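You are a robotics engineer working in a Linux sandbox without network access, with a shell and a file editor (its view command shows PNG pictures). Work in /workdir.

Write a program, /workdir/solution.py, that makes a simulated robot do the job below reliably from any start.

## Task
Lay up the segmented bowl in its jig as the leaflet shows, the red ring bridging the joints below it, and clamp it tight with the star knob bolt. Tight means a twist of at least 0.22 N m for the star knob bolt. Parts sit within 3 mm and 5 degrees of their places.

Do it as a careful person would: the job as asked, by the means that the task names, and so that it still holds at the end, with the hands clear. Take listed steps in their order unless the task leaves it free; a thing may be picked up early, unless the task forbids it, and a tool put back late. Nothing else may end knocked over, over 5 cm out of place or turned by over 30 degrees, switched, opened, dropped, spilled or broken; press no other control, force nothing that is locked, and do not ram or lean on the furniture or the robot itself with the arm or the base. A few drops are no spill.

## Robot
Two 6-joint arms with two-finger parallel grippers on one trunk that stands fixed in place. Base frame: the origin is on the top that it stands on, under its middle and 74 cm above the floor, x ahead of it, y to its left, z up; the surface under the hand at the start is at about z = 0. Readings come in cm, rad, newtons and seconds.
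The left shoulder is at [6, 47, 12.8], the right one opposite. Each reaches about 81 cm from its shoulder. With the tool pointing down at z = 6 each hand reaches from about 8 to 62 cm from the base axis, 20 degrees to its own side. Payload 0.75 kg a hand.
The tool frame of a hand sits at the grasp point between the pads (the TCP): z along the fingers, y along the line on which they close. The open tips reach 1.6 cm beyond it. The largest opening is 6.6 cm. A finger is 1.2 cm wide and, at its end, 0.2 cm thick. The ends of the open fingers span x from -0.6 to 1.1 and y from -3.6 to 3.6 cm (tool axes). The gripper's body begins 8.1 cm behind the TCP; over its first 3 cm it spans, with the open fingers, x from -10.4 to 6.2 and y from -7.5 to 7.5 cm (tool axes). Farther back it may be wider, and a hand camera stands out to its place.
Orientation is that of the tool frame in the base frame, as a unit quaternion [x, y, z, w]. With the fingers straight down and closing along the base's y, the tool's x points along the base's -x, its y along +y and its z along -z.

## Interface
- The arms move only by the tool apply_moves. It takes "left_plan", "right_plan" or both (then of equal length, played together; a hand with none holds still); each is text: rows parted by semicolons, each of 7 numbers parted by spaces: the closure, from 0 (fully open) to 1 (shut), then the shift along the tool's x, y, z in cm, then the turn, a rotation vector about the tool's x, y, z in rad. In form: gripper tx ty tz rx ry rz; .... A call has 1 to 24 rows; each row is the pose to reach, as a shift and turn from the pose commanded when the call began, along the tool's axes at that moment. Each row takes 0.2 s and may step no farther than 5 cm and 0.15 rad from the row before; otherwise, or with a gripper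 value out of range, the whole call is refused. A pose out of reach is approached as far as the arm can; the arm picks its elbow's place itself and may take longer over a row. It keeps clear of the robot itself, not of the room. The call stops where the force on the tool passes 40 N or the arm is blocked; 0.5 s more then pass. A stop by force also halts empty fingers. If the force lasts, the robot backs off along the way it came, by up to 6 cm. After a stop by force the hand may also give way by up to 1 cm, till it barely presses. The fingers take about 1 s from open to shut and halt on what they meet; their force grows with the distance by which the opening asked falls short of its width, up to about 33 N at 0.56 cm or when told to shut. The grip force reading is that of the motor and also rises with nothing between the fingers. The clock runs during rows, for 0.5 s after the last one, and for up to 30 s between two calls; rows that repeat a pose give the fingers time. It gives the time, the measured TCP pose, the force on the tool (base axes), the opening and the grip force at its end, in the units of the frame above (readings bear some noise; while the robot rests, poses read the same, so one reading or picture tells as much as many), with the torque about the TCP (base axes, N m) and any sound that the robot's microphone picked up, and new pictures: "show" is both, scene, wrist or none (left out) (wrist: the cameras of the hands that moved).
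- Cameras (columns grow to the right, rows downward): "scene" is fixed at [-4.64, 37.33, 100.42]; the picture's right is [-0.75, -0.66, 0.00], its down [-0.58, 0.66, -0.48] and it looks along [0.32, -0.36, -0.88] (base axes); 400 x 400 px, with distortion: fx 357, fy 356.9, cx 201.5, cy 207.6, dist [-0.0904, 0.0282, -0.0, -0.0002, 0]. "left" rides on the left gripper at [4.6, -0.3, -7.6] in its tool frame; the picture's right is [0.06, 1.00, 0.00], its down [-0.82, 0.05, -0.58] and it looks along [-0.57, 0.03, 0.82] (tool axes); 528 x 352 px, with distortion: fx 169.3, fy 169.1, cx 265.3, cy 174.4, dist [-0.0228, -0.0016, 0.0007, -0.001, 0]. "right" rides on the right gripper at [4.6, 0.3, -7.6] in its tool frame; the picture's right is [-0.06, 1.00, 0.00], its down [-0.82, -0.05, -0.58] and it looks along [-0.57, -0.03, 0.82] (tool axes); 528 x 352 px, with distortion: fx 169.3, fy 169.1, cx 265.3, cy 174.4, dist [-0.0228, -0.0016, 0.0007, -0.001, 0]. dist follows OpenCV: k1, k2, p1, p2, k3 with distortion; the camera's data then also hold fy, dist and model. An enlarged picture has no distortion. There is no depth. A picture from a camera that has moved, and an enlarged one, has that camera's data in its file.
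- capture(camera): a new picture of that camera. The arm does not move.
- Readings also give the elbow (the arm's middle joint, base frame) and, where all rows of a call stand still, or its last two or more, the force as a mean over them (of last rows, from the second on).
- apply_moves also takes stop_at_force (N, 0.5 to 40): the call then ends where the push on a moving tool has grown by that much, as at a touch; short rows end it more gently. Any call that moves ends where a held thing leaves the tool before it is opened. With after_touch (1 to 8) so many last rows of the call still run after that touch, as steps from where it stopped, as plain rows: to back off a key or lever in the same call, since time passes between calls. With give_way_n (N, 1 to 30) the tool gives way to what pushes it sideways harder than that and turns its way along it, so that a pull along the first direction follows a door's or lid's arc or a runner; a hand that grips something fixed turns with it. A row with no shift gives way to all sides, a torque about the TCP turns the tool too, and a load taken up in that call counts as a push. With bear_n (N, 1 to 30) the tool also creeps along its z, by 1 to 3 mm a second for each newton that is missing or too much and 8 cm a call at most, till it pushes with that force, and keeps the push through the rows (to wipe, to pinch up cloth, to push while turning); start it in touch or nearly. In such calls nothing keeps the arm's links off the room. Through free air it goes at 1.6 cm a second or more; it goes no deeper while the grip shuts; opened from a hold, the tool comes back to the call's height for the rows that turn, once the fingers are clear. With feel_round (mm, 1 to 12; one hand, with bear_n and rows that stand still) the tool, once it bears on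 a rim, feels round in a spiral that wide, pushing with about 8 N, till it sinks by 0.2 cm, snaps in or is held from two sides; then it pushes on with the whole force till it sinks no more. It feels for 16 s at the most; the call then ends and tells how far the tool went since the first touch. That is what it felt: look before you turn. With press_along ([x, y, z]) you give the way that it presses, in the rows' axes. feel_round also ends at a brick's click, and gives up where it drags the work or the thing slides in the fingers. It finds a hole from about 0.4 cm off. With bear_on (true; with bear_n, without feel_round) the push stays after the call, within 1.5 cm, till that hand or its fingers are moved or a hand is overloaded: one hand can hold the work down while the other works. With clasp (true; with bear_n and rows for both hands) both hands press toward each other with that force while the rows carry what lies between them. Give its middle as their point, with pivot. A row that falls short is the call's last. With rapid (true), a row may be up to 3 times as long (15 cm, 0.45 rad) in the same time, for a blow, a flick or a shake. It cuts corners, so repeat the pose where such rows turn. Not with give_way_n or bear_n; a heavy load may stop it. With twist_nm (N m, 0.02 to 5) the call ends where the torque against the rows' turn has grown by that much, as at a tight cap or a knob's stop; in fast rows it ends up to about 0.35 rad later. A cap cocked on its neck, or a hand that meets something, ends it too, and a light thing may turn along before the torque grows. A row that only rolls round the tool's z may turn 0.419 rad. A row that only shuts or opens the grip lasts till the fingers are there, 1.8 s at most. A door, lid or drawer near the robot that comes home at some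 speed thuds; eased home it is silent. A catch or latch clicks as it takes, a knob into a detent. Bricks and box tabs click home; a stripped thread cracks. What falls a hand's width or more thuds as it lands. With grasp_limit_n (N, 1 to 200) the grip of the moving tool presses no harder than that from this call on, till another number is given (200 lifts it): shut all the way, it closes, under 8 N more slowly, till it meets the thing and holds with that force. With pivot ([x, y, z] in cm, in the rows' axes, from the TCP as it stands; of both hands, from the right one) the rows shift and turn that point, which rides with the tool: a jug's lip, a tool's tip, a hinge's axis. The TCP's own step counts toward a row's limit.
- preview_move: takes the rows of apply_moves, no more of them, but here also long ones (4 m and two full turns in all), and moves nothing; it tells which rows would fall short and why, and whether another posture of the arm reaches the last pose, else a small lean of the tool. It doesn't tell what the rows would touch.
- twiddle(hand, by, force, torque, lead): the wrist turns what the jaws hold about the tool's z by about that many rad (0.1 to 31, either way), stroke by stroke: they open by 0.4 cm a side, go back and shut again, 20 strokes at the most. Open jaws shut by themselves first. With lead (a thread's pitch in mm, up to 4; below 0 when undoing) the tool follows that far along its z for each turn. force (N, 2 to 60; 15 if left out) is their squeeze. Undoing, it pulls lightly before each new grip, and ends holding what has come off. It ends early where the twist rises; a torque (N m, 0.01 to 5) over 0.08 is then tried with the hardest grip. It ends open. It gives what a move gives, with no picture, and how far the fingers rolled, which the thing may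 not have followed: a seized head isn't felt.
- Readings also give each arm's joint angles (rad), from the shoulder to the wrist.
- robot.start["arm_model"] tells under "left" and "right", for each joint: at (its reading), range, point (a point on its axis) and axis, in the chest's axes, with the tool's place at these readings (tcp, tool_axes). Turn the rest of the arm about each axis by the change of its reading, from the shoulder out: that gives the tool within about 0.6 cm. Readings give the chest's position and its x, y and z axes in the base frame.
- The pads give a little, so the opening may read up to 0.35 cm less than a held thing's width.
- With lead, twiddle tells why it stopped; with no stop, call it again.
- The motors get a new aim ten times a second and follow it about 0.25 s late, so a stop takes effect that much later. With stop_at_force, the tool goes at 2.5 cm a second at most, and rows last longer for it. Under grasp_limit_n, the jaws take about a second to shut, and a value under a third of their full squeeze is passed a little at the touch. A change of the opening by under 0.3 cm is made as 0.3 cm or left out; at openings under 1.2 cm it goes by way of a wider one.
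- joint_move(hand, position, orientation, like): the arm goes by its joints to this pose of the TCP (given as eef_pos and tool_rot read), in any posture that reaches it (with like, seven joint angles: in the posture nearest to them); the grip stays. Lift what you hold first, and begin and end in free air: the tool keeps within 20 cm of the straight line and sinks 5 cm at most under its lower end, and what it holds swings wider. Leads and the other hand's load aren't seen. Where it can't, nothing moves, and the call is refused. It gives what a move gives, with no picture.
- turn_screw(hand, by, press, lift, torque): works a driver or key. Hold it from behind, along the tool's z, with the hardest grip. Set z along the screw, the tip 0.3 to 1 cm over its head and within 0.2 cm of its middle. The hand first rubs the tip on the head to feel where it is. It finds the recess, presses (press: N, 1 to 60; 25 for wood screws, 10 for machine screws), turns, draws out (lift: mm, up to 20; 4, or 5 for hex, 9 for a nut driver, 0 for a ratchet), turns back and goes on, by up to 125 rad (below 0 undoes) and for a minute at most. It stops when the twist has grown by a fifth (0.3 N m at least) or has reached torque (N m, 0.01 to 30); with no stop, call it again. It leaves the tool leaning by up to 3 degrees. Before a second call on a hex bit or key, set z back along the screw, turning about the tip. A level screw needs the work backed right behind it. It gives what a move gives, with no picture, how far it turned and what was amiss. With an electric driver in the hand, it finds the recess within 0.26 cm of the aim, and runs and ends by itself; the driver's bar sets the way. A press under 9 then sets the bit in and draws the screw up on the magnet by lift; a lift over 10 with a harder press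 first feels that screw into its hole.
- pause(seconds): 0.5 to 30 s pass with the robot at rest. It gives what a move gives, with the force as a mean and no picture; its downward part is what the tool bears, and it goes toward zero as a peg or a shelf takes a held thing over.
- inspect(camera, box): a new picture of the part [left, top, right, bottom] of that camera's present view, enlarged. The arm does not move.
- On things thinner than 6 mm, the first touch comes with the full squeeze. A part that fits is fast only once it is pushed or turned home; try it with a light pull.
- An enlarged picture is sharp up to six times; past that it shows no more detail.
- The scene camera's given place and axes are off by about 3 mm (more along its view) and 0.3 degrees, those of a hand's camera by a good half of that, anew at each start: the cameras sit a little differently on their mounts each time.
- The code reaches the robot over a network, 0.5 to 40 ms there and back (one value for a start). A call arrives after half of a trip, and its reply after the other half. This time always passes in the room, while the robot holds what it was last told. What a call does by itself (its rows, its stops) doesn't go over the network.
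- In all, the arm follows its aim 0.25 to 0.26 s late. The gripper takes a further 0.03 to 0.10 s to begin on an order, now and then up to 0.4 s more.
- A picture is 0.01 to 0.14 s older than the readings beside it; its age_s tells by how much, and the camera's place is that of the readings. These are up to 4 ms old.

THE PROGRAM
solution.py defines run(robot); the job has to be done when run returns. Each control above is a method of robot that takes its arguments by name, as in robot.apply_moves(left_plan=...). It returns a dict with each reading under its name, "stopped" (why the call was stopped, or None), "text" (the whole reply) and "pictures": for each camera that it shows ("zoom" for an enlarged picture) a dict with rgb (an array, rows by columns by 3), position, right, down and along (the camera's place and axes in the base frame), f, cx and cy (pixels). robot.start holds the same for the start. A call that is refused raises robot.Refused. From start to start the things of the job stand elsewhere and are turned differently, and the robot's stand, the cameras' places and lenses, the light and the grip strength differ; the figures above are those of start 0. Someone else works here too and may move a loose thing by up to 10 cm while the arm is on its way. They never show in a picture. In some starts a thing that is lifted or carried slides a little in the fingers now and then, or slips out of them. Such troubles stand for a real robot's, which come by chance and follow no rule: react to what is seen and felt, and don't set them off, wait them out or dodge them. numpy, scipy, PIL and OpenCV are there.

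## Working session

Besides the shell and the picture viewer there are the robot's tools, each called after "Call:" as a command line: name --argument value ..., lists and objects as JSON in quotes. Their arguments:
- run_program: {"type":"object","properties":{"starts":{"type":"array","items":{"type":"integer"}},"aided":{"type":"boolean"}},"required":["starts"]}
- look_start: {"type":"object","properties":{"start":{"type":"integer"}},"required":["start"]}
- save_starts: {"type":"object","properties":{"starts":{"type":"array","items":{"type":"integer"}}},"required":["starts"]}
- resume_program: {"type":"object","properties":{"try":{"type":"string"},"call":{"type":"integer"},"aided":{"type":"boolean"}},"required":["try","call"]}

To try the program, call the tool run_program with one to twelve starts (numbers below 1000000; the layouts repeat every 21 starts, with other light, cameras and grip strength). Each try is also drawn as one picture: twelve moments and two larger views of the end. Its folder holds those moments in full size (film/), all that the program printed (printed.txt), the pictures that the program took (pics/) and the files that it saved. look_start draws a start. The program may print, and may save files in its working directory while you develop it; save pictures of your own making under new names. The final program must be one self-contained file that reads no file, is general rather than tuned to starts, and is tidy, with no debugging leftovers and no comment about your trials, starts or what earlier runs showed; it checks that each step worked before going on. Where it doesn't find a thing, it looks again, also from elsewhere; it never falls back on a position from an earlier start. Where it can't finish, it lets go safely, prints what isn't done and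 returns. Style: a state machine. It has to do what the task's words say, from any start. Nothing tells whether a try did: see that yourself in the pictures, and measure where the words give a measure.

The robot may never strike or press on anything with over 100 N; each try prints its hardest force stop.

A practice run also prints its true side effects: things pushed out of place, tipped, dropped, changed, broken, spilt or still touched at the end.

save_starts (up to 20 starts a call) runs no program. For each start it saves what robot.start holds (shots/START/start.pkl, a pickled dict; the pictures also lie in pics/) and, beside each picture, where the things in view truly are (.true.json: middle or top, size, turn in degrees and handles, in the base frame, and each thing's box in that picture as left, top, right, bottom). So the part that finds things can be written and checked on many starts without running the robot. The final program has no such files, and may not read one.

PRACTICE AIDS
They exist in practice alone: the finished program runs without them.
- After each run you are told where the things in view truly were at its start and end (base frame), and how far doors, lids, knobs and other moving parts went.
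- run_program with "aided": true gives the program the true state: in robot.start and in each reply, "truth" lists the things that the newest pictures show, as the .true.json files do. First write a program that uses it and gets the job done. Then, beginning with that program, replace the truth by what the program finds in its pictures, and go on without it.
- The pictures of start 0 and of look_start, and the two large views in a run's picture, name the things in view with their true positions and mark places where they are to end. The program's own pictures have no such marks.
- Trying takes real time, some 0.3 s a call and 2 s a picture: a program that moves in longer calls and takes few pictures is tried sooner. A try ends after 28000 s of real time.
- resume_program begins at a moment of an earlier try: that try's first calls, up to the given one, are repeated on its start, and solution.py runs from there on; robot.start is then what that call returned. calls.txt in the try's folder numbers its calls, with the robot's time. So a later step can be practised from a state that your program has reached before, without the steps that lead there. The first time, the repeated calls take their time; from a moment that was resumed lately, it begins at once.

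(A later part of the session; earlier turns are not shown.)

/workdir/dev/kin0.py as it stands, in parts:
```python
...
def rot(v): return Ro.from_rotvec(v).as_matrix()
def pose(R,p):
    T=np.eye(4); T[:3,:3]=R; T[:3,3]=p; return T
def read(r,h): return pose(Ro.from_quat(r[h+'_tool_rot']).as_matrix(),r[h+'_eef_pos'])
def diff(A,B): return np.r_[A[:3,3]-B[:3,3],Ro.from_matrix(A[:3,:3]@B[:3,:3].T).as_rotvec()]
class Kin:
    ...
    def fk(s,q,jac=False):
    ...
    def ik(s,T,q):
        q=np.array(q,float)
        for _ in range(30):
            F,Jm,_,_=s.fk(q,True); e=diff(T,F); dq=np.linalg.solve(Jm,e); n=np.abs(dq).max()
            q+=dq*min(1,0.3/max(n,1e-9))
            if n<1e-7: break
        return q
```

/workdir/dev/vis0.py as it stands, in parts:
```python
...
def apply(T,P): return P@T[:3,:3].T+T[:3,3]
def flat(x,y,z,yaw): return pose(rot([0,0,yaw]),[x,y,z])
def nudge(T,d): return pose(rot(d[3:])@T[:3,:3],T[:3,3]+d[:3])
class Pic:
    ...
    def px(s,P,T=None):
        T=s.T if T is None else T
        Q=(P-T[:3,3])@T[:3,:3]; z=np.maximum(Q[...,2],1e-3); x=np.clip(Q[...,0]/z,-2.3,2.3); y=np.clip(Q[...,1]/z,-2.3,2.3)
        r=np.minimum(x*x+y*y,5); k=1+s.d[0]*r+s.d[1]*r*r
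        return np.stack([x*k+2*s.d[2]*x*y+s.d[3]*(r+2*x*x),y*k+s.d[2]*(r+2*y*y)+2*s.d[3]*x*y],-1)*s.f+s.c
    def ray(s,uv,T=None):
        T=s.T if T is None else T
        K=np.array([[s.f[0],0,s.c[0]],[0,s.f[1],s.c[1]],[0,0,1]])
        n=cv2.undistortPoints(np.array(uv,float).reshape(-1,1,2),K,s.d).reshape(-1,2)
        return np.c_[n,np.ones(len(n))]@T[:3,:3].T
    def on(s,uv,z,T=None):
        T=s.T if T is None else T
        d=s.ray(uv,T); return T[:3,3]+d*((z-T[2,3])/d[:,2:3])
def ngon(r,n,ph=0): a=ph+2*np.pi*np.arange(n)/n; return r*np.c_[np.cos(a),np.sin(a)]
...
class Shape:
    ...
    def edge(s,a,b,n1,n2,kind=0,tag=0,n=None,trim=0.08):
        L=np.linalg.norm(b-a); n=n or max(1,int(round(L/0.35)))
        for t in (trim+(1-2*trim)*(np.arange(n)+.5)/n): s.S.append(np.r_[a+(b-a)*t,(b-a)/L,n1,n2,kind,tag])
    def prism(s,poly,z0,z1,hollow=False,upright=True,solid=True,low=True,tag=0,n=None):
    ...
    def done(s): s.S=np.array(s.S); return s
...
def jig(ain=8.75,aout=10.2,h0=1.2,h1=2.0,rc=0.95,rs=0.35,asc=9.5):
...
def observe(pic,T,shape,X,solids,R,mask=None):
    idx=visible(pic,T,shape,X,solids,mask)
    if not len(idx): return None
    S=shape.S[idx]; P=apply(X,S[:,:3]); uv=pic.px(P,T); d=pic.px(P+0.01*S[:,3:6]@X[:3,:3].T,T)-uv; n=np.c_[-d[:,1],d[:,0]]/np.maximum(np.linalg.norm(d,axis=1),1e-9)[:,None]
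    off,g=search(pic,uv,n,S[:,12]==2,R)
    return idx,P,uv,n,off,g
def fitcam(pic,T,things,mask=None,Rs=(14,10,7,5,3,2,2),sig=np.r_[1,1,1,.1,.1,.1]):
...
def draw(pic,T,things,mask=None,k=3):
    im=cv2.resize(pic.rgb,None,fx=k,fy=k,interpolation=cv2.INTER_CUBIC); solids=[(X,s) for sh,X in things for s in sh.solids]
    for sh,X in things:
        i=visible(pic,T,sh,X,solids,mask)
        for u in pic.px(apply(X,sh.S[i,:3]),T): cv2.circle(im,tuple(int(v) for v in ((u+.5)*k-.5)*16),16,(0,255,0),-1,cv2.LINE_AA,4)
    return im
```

View /workdir/v/a.png

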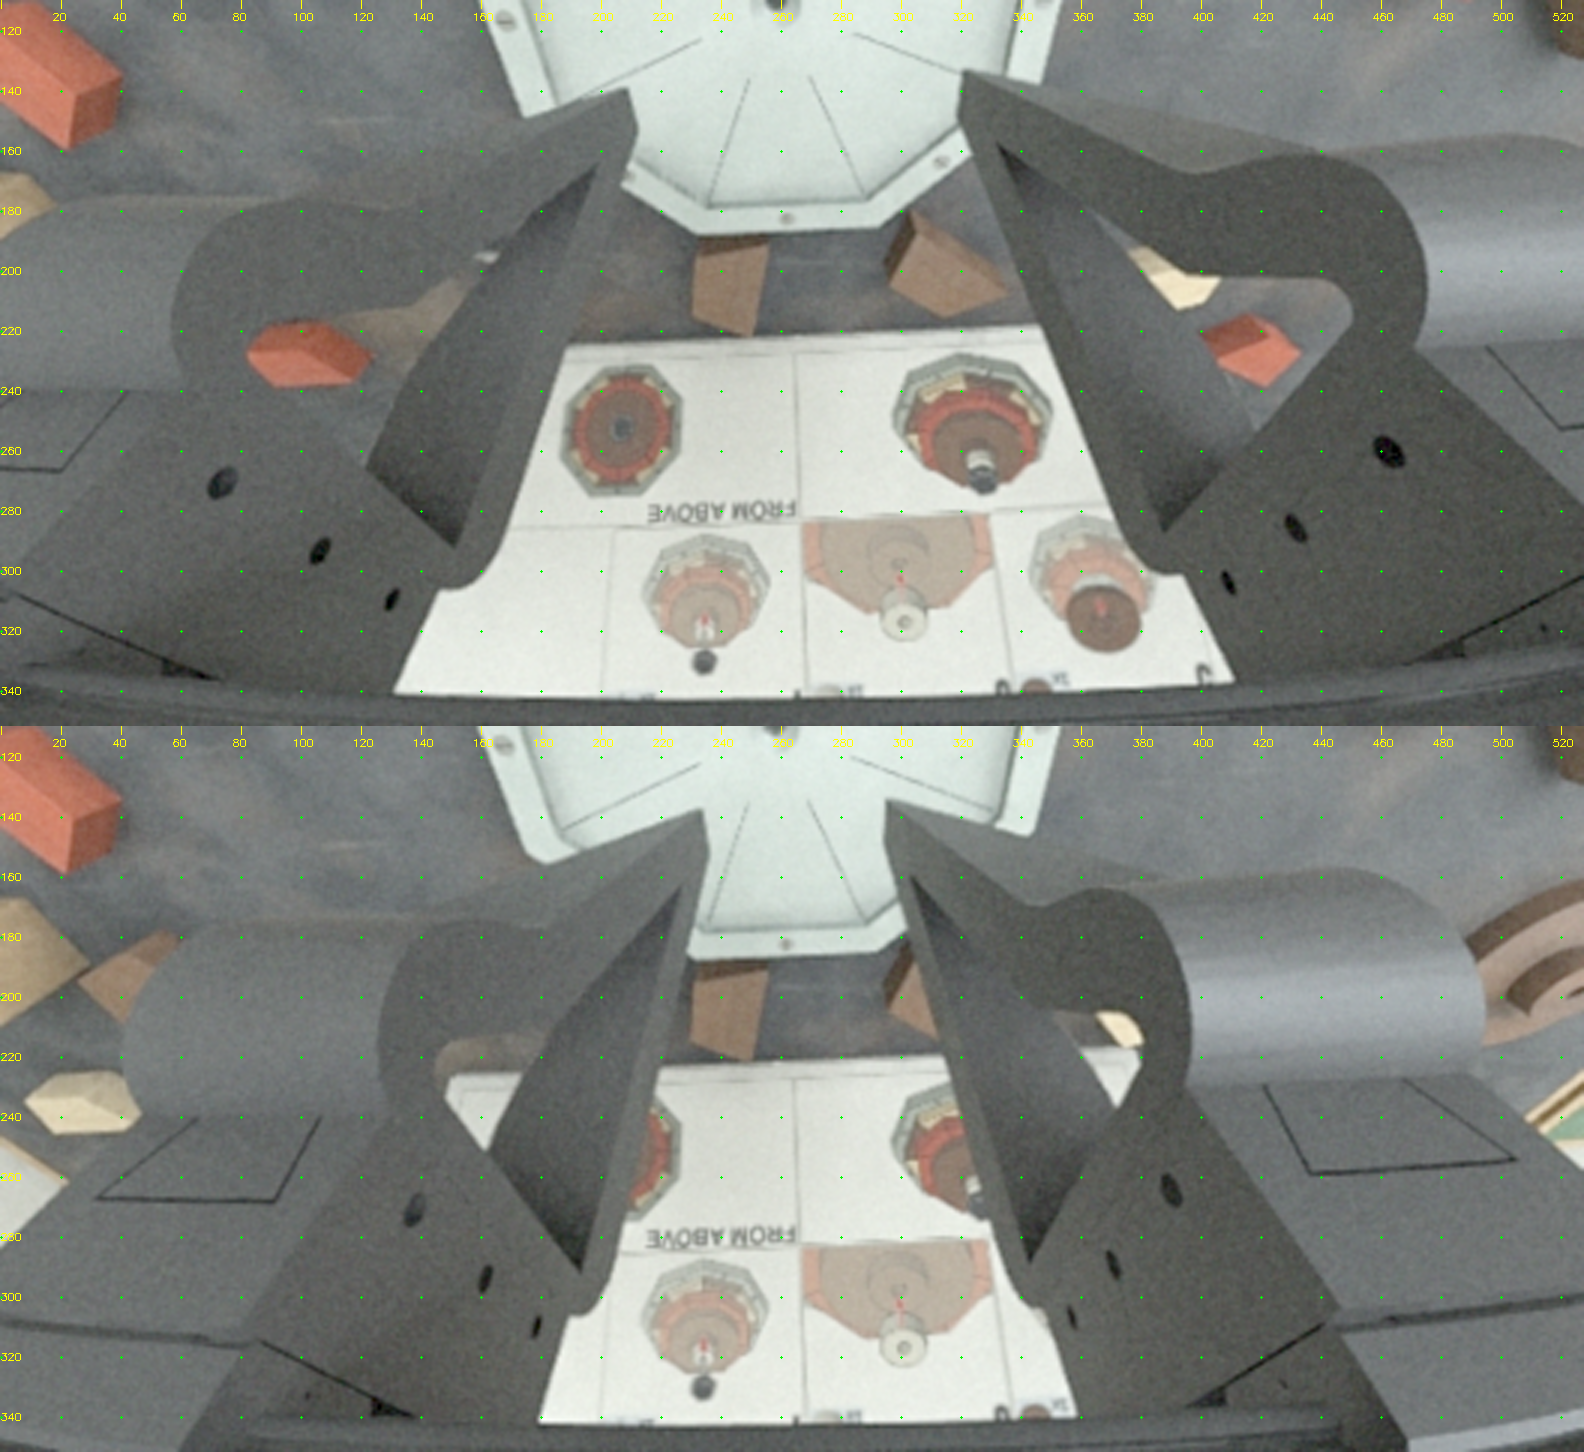

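```bash
cd /workdir/dev; cat > t8.py <<'E'
from vis0 import *
import pickle
from scipy.optimize import least_squares
np.set_printoptions(precision=2,suppress=True,linewidth=200)
L=pickle.load(open('../runs/007_start0/log.pkl','rb'))
p=Pic(L[26][2]['pictures']['right']); M=np.linalg.inv(read(L[26][2],'right'))@p.T; print(M[:3,3])
obs={'tip+x':[(208.5,139.1),(320.8,132.8),(233.4,137.4),(295.4,134)],'tip-x':[(212.4,153),(319,148),(236,152),(294.7,148.7)],
'base':[(165.4,291.4),(375.7,291.4),(200.7,298),(339,296.4)],'knee':[(106.4,177),(434.7,161.4),(156.4,175),(364.7,163.7)],'cyl':[None,(500,154.5),(69.7,175.7),(448,156.7)],'cylo':[None,None,(40.4,209.7),(494,193)],
'root':[(146,306.5),(394,301.3),(189.7,306),(349.7,303)],'root2':[(131.5,340.5),(411.4,336.4),(179,342.4),(359,339.7)],'hole':[(74,270.3),(462.4,260),(138,271),(390.3,264.3)],'hole2':[(106.6,293),(431.7,285.5),(161.6,294),(370.7,289)],'hole3':[(130.5,309.3),(409,303.7),(178.7,310),(357,307)]}
names=list(obs)
def f(x):
    r=[]; M2=nudge(M,np.r_[0,x[0],0,0,0,x[1]])
    for i,n in enumerate(names):
        X=x[2+3*i:5+3*i]
        for o,(s,w) in zip(obs[n],[(-1,6.6),(1,6.6),(-1,3.6),(1,3.6)]):
            if o: r.append(p.px(np.array([X[0],s*(X[1]+w/2),X[2]]),M2)-o)
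    return np.concatenate(r)
s=least_squares(f,np.r_[0,0,np.tile([0,1,-2.],len(names))],loss='soft_l1'); print(s.x[:2],np.abs(s.fun).mean())
for i,n in enumerate(names): print(n,s.x[2+3*i:5+3*i])
E
python3 t8.py; cat > t9.py <<'E'
from t2 import *
L7=pickle.load(open('../runs/007_start0/log.pkl','rb'))
JG=(jig(8.67,10.03,1.6,2.2,.93),flat(31.5,-6.98,0,0.005))
X={'right':([0.49,-0.4,0.83,-0.07,-1.99,-1.19],[.055,.282,-.509],[-0.16,-0.13,-0.11]),'left':([-0.5,0.31,-0.08,0.05,0.97,-0.07],[.255,.063,-.256],[-0.01,0.12,0.07])}
out={}
for i in range(2,24,2):
    r=L7[i][2]; c=list(r['pictures'])[0]; p=Pic(r['pictures'][c]); K=Kin(L7[0][2],c); q=K.ik(read(r,c),np.array(r[c+'_joint angles'])[J])
    T0=K.fk(q+np.radians(X[c][0]))@np.linalg.inv(K.fk(q))@p.T@pose(rot(np.radians(X[c][2])),X[c][1])
    T,qq,n,H=fitcam(p,T0,th+[JG],mask[c],Rs=(5,4,3,2,2),sig=np.r_[.2,.2,.1,.005,.005,.005]); print(i,diff(T,T0)*[10,10,10,57,57,57],round(qq,2),n)
    z=Pic(L7[i+1][2]['pictures']['zoom']); out[i+1]=(z,T@np.linalg.inv(p.T)@z.T)
pickle.dump(out,open('z7.pkl','wb'))
E
python3 t9.py
```

```text
[ 4.68  0.24 -7.52]
[ 0.02 -0.01] 0.7728009103486835
tip+x [0.8  0.05 2.03]
tip-x [-0.18  0.05  2.05]
base [-3.28  1.03 -4.78]
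knee [ 2.4   0.8  -4.03]
cyl [ 2.3   3.24 -3.69]
cylo [ 2.2   3.13 -5.  ]
root [-2.07  0.88 -5.48]
root2 [-1.98  0.8  -6.4 ]
hole [ 1.14  0.81 -5.82]
hole2 [-0.04  0.79 -5.82]
hole3 [-1.23  0.77 -5.82]
2 [-0.12 -1.51 -0.64 -0.1   0.03  0.04] 0.94 297
4 [ 0.37 -1.48 -0.63 -0.11 -0.13 -0.05] 0.96 510
6 [-0.82 -1.3  -1.03 -0.09 -0.12 -0.05] 0.96 263
8 [-0.5  -0.88 -0.44 -0.14  0.    0.12] 0.93 1324
10 [-0.63 -0.15 -0.05 -0.08 -0.13  0.04] 0.92 559
12 [-0.7  -0.04  0.8  -0.04 -0.03  0.03] 0.93 272
14 [-1.28 -1.6  -0.39 -0.19 -0.03 -0.06] 0.93 405
16 [-1.04 -2.27 -0.24 -0.18  0.01 -0.1 ] 0.96 311
18 [ 0.74 -1.79  0.68 -0.29 -0.05  0.13] 0.98 104
20 [ 1.09 -1.93  0.75 -0.15  0.1   0.1 ] 0.98 407Traceback (most recent call last):
  File "/workdir/dev/t9.py", line 9, in <module>
    T,qq,n,H=fitcam(p,T0,th+[JG],mask[c],Rs=(5,4,3,2,2),sig=np.r_[.2,.2,.1,.005,.005,.005]); print(i,diff(T,T0)*[10,10,10,57,57,57],round(qq,2),n)
             ~~~~~~^^^^^^^^^^^^^^^^^^^^^^^^^^^^^^^^^^^^^^^^^^^^^^^^^^^^^^^^^^^^^^^^^^^^^^^^
  File "/workdir/dev/vis0.py", line 97, in fitcam
    P,uv,n,off,g=[np.concatenate([o[i] for o in O]) for i in range(1,6)]
                  ~~~~~~~~~~~~~~^^^^^^^^^^^^^^^^^^^
ValueError: need at least one array to concatenate
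```

```bash
cd /workdir/dev; sed -i 's/range(2,24,2)/range(2,22,2)/' t9.py; python3 t9.py >/dev/null; cat > t10.py <<'E'
from vis0 import *
import pickle
np.set_printoptions(precision=3,suppress=True,linewidth=200)
Z=pickle.load(open('z7.pkl','rb'))
def multi(make,v,views,Rs=(16,12,8,6,4,3,2,2)):
    v=np.array(v,float)
    for R in Rs:
        A=[];b=[];G=[]
        for i in views:
            p,T=Z[i]; sh,X=make(v,T); solids=[(X,s) for s in sh.solids]; var=[make(v+e*1e-3,T) for e in np.eye(len(v))]
            idx,P,uv,n,off,g=observe(p,T,sh,X,solids,R)
            a=np.stack([((p.px(apply(Y,s2.S[idx,:3]),T)-uv)*n).sum(1)/1e-3 for s2,Y in var],1)
            A.append(a); b.append(off);G.append(g)
        A=np.concatenate(A);b=np.concatenate(b);G=np.concatenate(G); d=np.zeros(len(v))
        for it in range(6):
            r=b-A@d; c=max(1,R*.5*.8**it); w=(G>0)/(1+(r/c)**2)**2
            d=np.linalg.solve(A.T@(A*w[:,None])+np.eye(len(v))*10,A.T@(w*b))
        v=v+d
    print(v,(np.abs(r)<1.5).mean()); return np.hstack([draw(Z[i][0],Z[i][1],[make(v,Z[i][1])],None,1) for i in views[:2]])
def foot(v,T):
    s=Shape(); s.prism(ngon(v[2],48),0,v[3],upright=False,n=1); s.prism(ngon(v[4],32),v[3],v[5],upright=False,n=1); s.prism(ngon(v[6],16),0,v[5],hollow=True,upright=False,low=False,n=1); return s.done(),flat(v[0],v[1],0,0)
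def spacer(v,T):
    s=Shape(); s.prism(ngon(v[2],32),0,v[3],upright=False,n=1); s.prism(ngon(v[4],24),0,v[3],hollow=True,upright=False,low=False,n=1); return s.done(),flat(v[0],v[1],0,0)
def block(v,T):
    s=Shape(); s.prism(ngon(v[3]/2*2**.5,4,np.pi/4),0,v[4],upright=False,n=10); s.prism(ngon(v[5],24),0,v[4],hollow=True,upright=False,low=False,n=1); return s.done(),flat(v[0],v[1],0,v[2])
def tri(obs):
    A=0;b=0
    for i,uv in obs:
        p,T=Z[i]; d=p.ray([uv],T)[0]; d/=np.linalg.norm(d); M=np.eye(3)-np.outer(d,d); A=A+M; b=b+M@T[:3,3]
    return np.linalg.solve(A,b)
p,T=Z[15]; print(p.on([[143,463-352],[331,425-352],[333,615-352],[245,541-352]],5,T))
p,T=Z[11]; c=p.on([[1322-1056,168]],1.6,T)[0]; print(c)
a=multi(foot,[46.3,36.4,6,1.4,2,2.8,.45],[19,21],Rs=(20,16,12,8,6,4,3,2,2)); b=multi(spacer,[c[0],c[1],1.7,1.6,.47],[11,13])
p,T=Z[15]; c=p.on([[245,541-352]],5,T)[0]
c=multi(block,[c[0],c[1],0,4.4,5,.42],[15,17])
cv2.imwrite('../v/a.png',np.vstack([a,b,c,np.hstack([Z[7][0].rgb,Z[9][0].rgb])])[:,:,::-1])
E
python3 t10.py
```

```text
[[ 37.885 -47.909   5.   ]
 [ 37.216 -43.23    5.   ]
 [ 42.078 -43.692   5.   ]
 [ 39.876 -45.792   5.   ]]
[ 23.351 -39.633   1.6  ]
[46.287 36.473  5.968  1.482  2.298  2.84   0.498] 0.9786096256684492
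[ 23.427 -39.641   1.69    1.63    0.487] 0.9836065573770492
[ 40.075 -45.976  -0.001   4.428   4.584   0.429] 0.935251798561151
```

View /workdir/v/a.png

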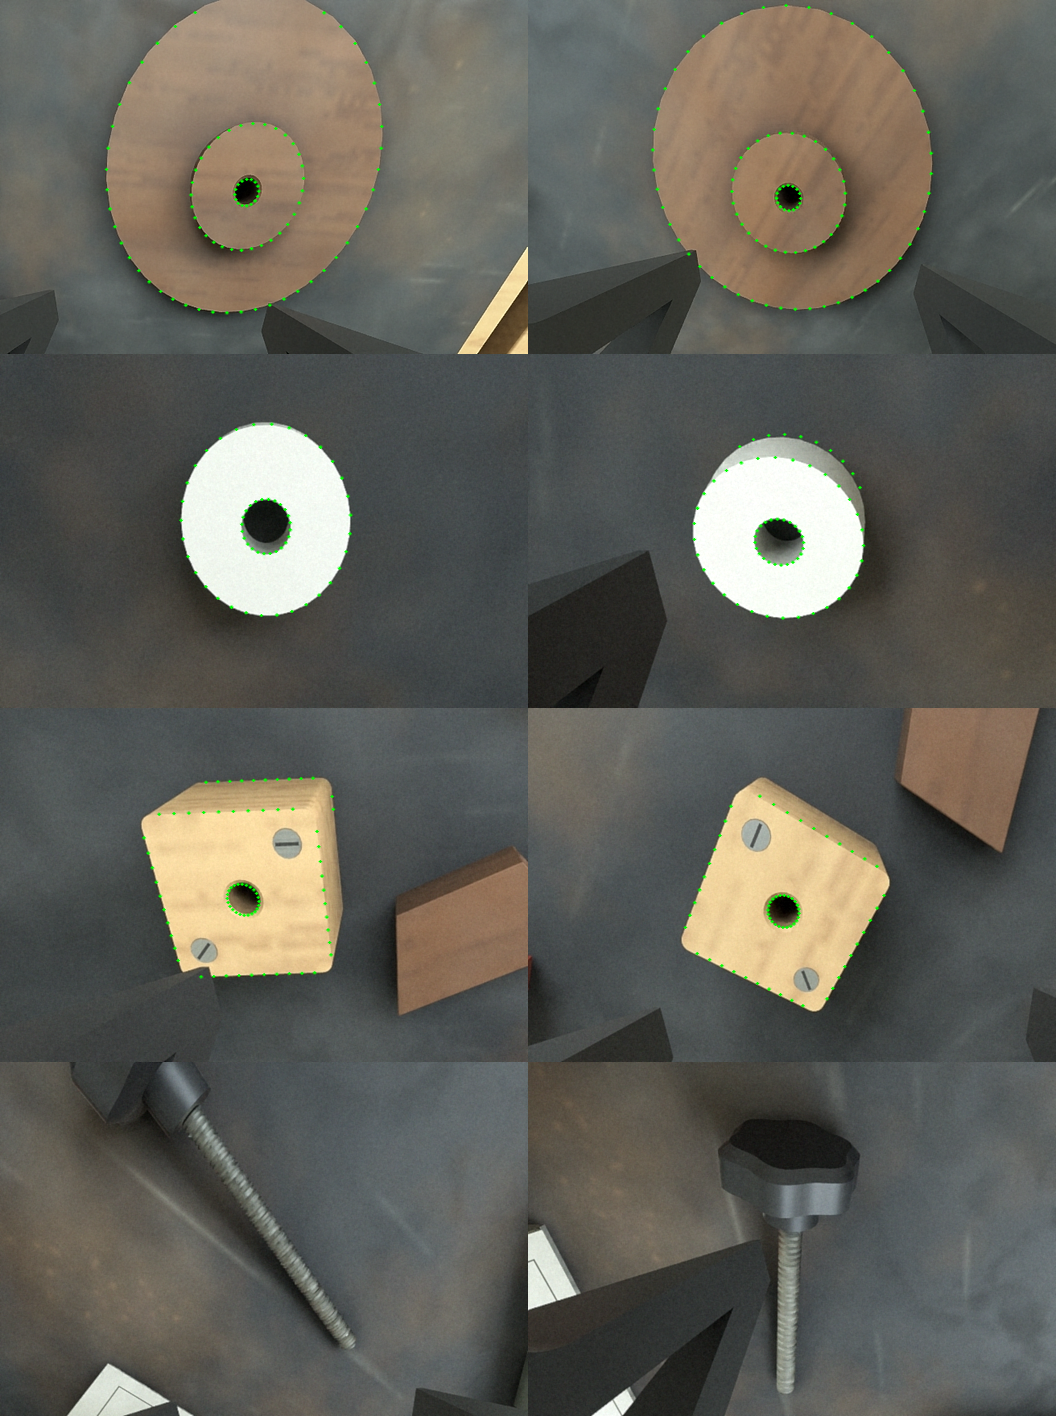

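```bash
cd /workdir/dev; sed -n '1,/^p,T=Z\[15\]/p' t10.py | head -n -1 > t11.py; cat >> t11.py <<'E'
tip=tri([(3,(433,214)),(7,(349,283)),(9,(257,329))]); jn=tri([(3,(141,159)),(5,(243,274)),(7,(188,51))]); u=(jn-tip)/np.linalg.norm(jn-tip)
print('tip',tip,'junction',jn,np.linalg.norm(jn-tip),u)
def onaxis(i,uv):
    p,T=Z[i]; d=p.ray([uv],T)[0]; d/=np.linalg.norm(d); s,t=np.linalg.lstsq(np.c_[u,-d],T[:3,3]-tip,rcond=None)[0]; return round(s,2),round(np.linalg.norm(tip+s*u-T[:3,3]-t*d),2)
for n,i,uv in[('shank',3,(200,157)),('shank',3,(196,183)),('hub',3,(139,122)),('hub',3,(134,193)),('hub2',3,(103,117)),('knob',3,(55,56)),('knob',3,(90,60)),('knob',3,(82,229)),('knob',3,(45,222)),('top',9,(262,81)),('k',9,(191,92)),('k',9,(331,93)),('k',9,(192,120)),('k',9,(328,124)),('sh',9,(250,200)),('sh',9,(273,200)),('kb',5,(186,290)),('kb',5,(281,303))]: print(n,onaxis(i,uv))
E
python3 t11.py; cat > t12.py <<'E'
from vis0 import *
import pickle,json
# top-down mosaics of the saved starts
rows=[]
for s in range(20):
    S=pickle.load(open(f'../shots/{s}/start.pkl','rb')); p=Pic(S['pictures']['scene'])
    X,Y=np.meshgrid(np.arange(76,-8,-.35),np.arange(70,-70,-.35),indexing='ij'); uv=p.px(np.stack([X,Y,0*X],-1)).astype(np.float32)
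    im=cv2.remap(p.rgb,uv[...,0],uv[...,1],cv2.INTER_CUBIC); im=(255*(im/255.)**.8).astype(np.uint8)
    for x in range(0,71,10):
        for y in range(-60,61,10): cv2.circle(im,(int((70-y)/.35),int((76-x)/.35)),1,(0,255,255) if x%50 and y else (255,0,255),-1)
    cv2.putText(im,str(s),(4,14),0,.5,(255,255,0)); rows.append(im)
cv2.imwrite('../v/a.png',np.vstack([np.hstack(rows[r*4:r*4+4]) for r in range(5)])[:,:,::-1])
E
python3 t12.py
```

```text
tip [ 44.32  -19.765   0.557] junction [ 42.206 -28.567   1.857] 9.145630348852025 [-0.231 -0.962  0.142]
shank (np.float64(7.52), np.float64(0.39))
shank (np.float64(7.54), np.float64(0.29))
hub (np.float64(9.23), np.float64(0.95))
hub (np.float64(9.22), np.float64(0.83))
hub2 (np.float64(10.15), np.float64(0.9))
knob (np.float64(11.31), np.float64(2.02))
knob (np.float64(10.5), np.float64(2.1))
knob (np.float64(10.55), np.float64(1.99))
knob (np.float64(11.51), np.float64(1.94))
top (np.float64(11.73), np.float64(0.05))
k (np.float64(11.28), np.float64(1.92))
k (np.float64(11.77), np.float64(2.07))
k (np.float64(10.42), np.float64(1.96))
k (np.float64(10.77), np.float64(2.1))
sh (np.float64(7.41), np.float64(0.28))
sh (np.float64(7.48), np.float64(0.51))
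kb (np.float64(10.22), np.float64(1.95))
kb (np.float64(9.91), np.float64(1.82))
```

View /workdir/v/a.png

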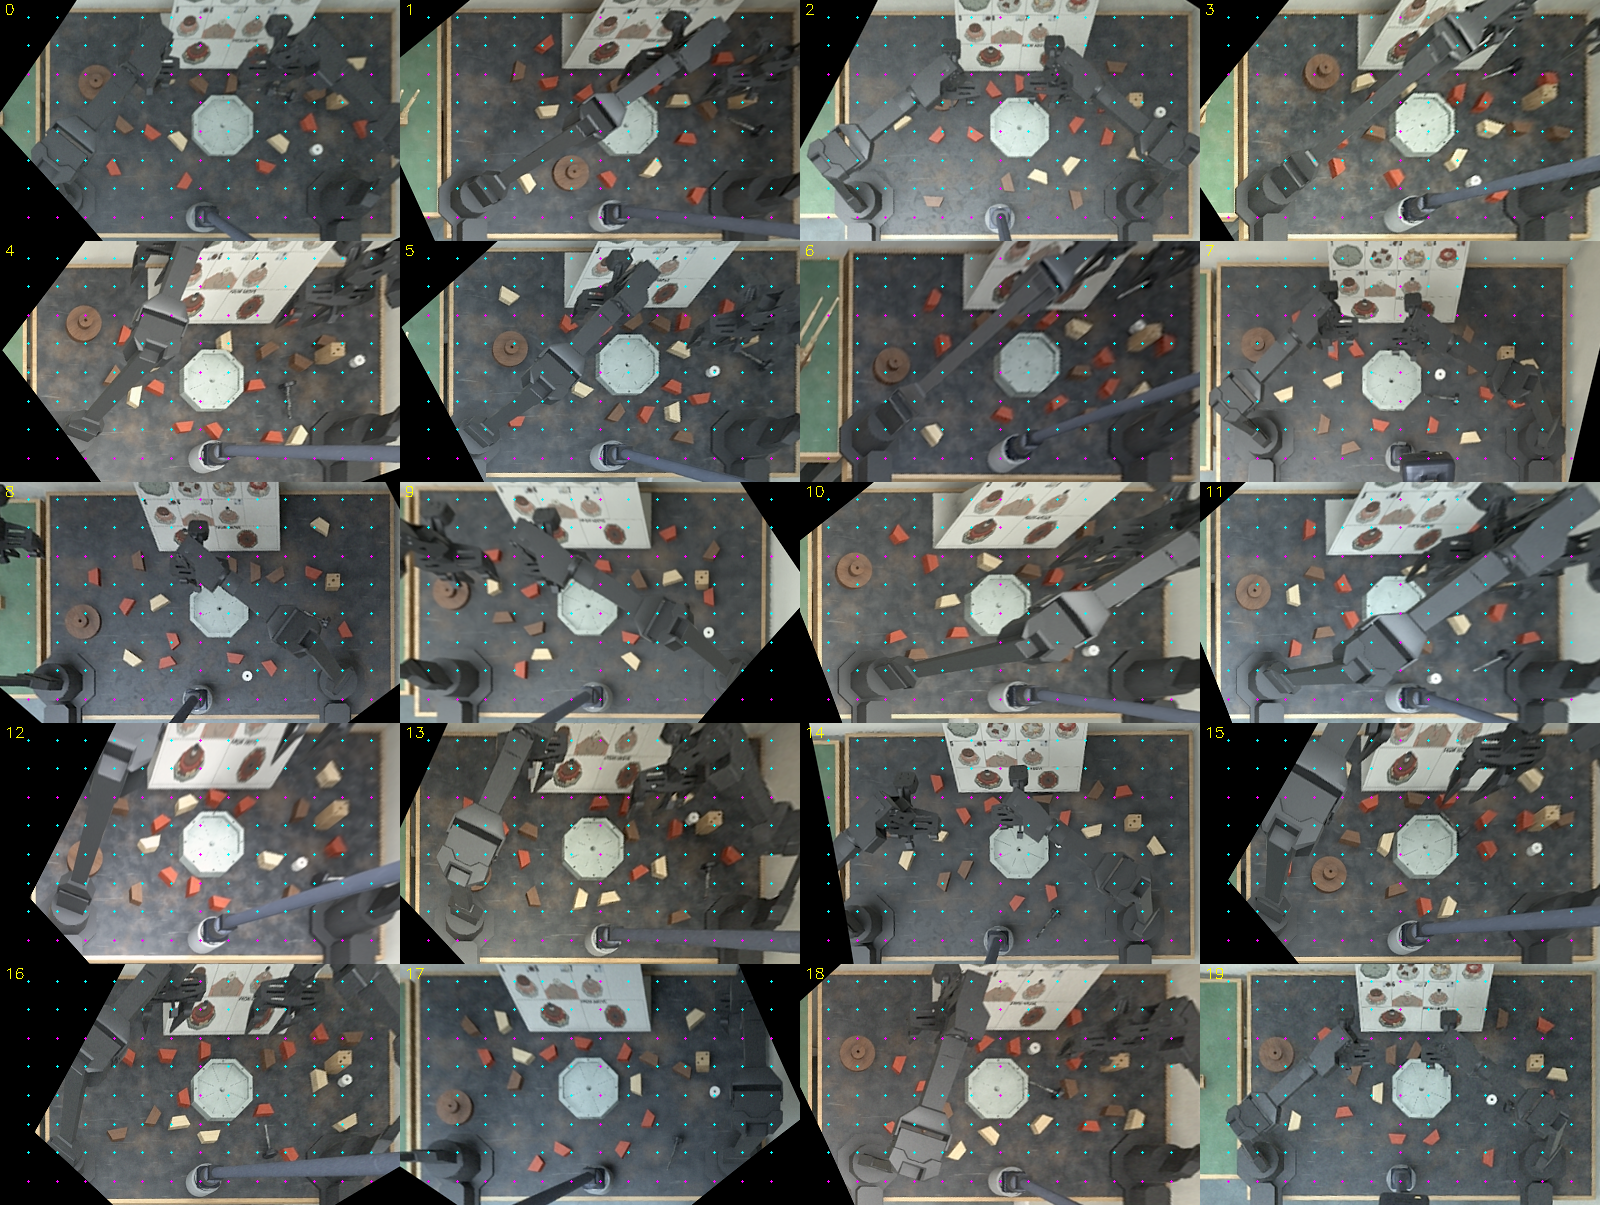

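```bash
cd /workdir
cd dev; cat > t13.py <<'E'
exec(open('t10.py').read().split('def foot')[0])
L=pickle.load(open('../runs/007_start0/log.pkl','rb'))
p=Pic(L[26][2]['pictures']['right']); M=np.linalg.inv(read(L[26][2],'right'))@p.T
for i,w in((27,6.6),(31,3.6)):
    T=M.copy(); Z[i]=(Pic(L[i][2]['pictures']['zoom']),T)
W={id(Z[27][1]):6.6,id(Z[31][1]):3.6}
def fing(v,T):
    w=W[id(T)]; s=Shape(); xa,xb,z,ya,xc,xd,yd,y0,rz,yb,yc=v; e=np.array([.5,0,-.8])
    for sg in(-1,1):
        P=lambda x,y,z:np.array([x,sg*(w/2+y)+y0,z])
        s.edge(P(xa,ya,z),P(xb,yb,z),e,e,n=8,trim=.15); s.edge(P(xb,yb,z),P(xc,yc,z-2),e,e,n=12); s.edge(P(xa,ya,z),P(xd,yd,z-1),e,e,n=12)
    return s.done(),pose(rot([0,0,rz]),[0,0,0])
a=multi(fing,[.8,-.18,2.03,.05,-1.1,1.0,.5,0,0,0.03,.25],[27,31],Rs=(8,6,4,3,2,2,2))
p=Pic(L[39][2]['pictures']['left']); im=cv2.resize(p.rgb[130:250,230:350],None,fx=6,fy=6,interpolation=cv2.INTER_CUBIC)
from scipy.spatial.transform import Rotation
Tr=read(L[38][2],'right'); Tr=pose(rot(np.radians([1,-1,1.6]))@Tr[:3,:3],Tr[:3,3]+[-.2,.3,0]); Tc=nudge(p.T,np.r_[.2,.4,.1,np.radians([.9,.9,.3])])
for x in range(-14,9,2):
    for z in range(-22,3,2):
        u=(p.px(apply(Tr,np.array([x,0,z])),Tc)-[230,130]+.5)*6; cv2.circle(im,tuple(int(v) for v in u),2 if x%10 or z%10 else 4,(255,0,0),-1)
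cv2.imwrite('../v/a.png',np.hstack([np.vstack([a[:,:528],a[:,528:]]),im[:708]])[:,:,::-1])
# leaflet corners from start 7 and 14 and 0
S=pickle.load(open('../shots/7/start.pkl','rb')); p=Pic(S['pictures']['scene']); b=p.on([[143,131],[262,124]],0); print(b)
for uv in([139,49],[265,43]):
    d=p.ray([uv])[0]; print([ (p.T[:3,3]+d*(z-p.T[2,3])/d[2]).round(1) for z in(24,28,32)])
p=Pic(pickle.load(open('../shots/0/start.pkl','rb'))['pictures']['scene']); b=p.on([[123,201]],0); print(b)
for uv in([61,133],[167,55]):
    d=p.ray([uv])[0]; print([ (p.T[:3,3]+d*(z-p.T[2,3])/d[2]).round(1) for z in(24,28,32)])
E
python3 t13.py
```

```text
[ 0.872 -0.166  1.987 -0.001 -0.871  0.987  0.723 -0.033  0.003 -0.008  0.179] 0.9921875
[[ 48.07   25.99    0.   ]
 [ 45.8   -18.127   0.   ]]
[array([66.6, 22.9, 24. ]), array([63.8, 22.5, 28. ]), array([61. , 22.2, 32. ])]
[array([ 64.1, -18.9,  24. ]), array([ 61.4, -17.9,  28. ]), array([ 58.7, -16.9,  32. ])]
[[52.758 10.469  0.   ]]
[array([68.8, 13.4, 24. ]), array([65. , 14.7, 28. ]), array([61.1, 15.9, 32. ])]
[array([ 69.2, -30.1,  24. ]), array([ 65.3, -26.6,  28. ]), array([ 61.5, -23.1,  32. ])]
```

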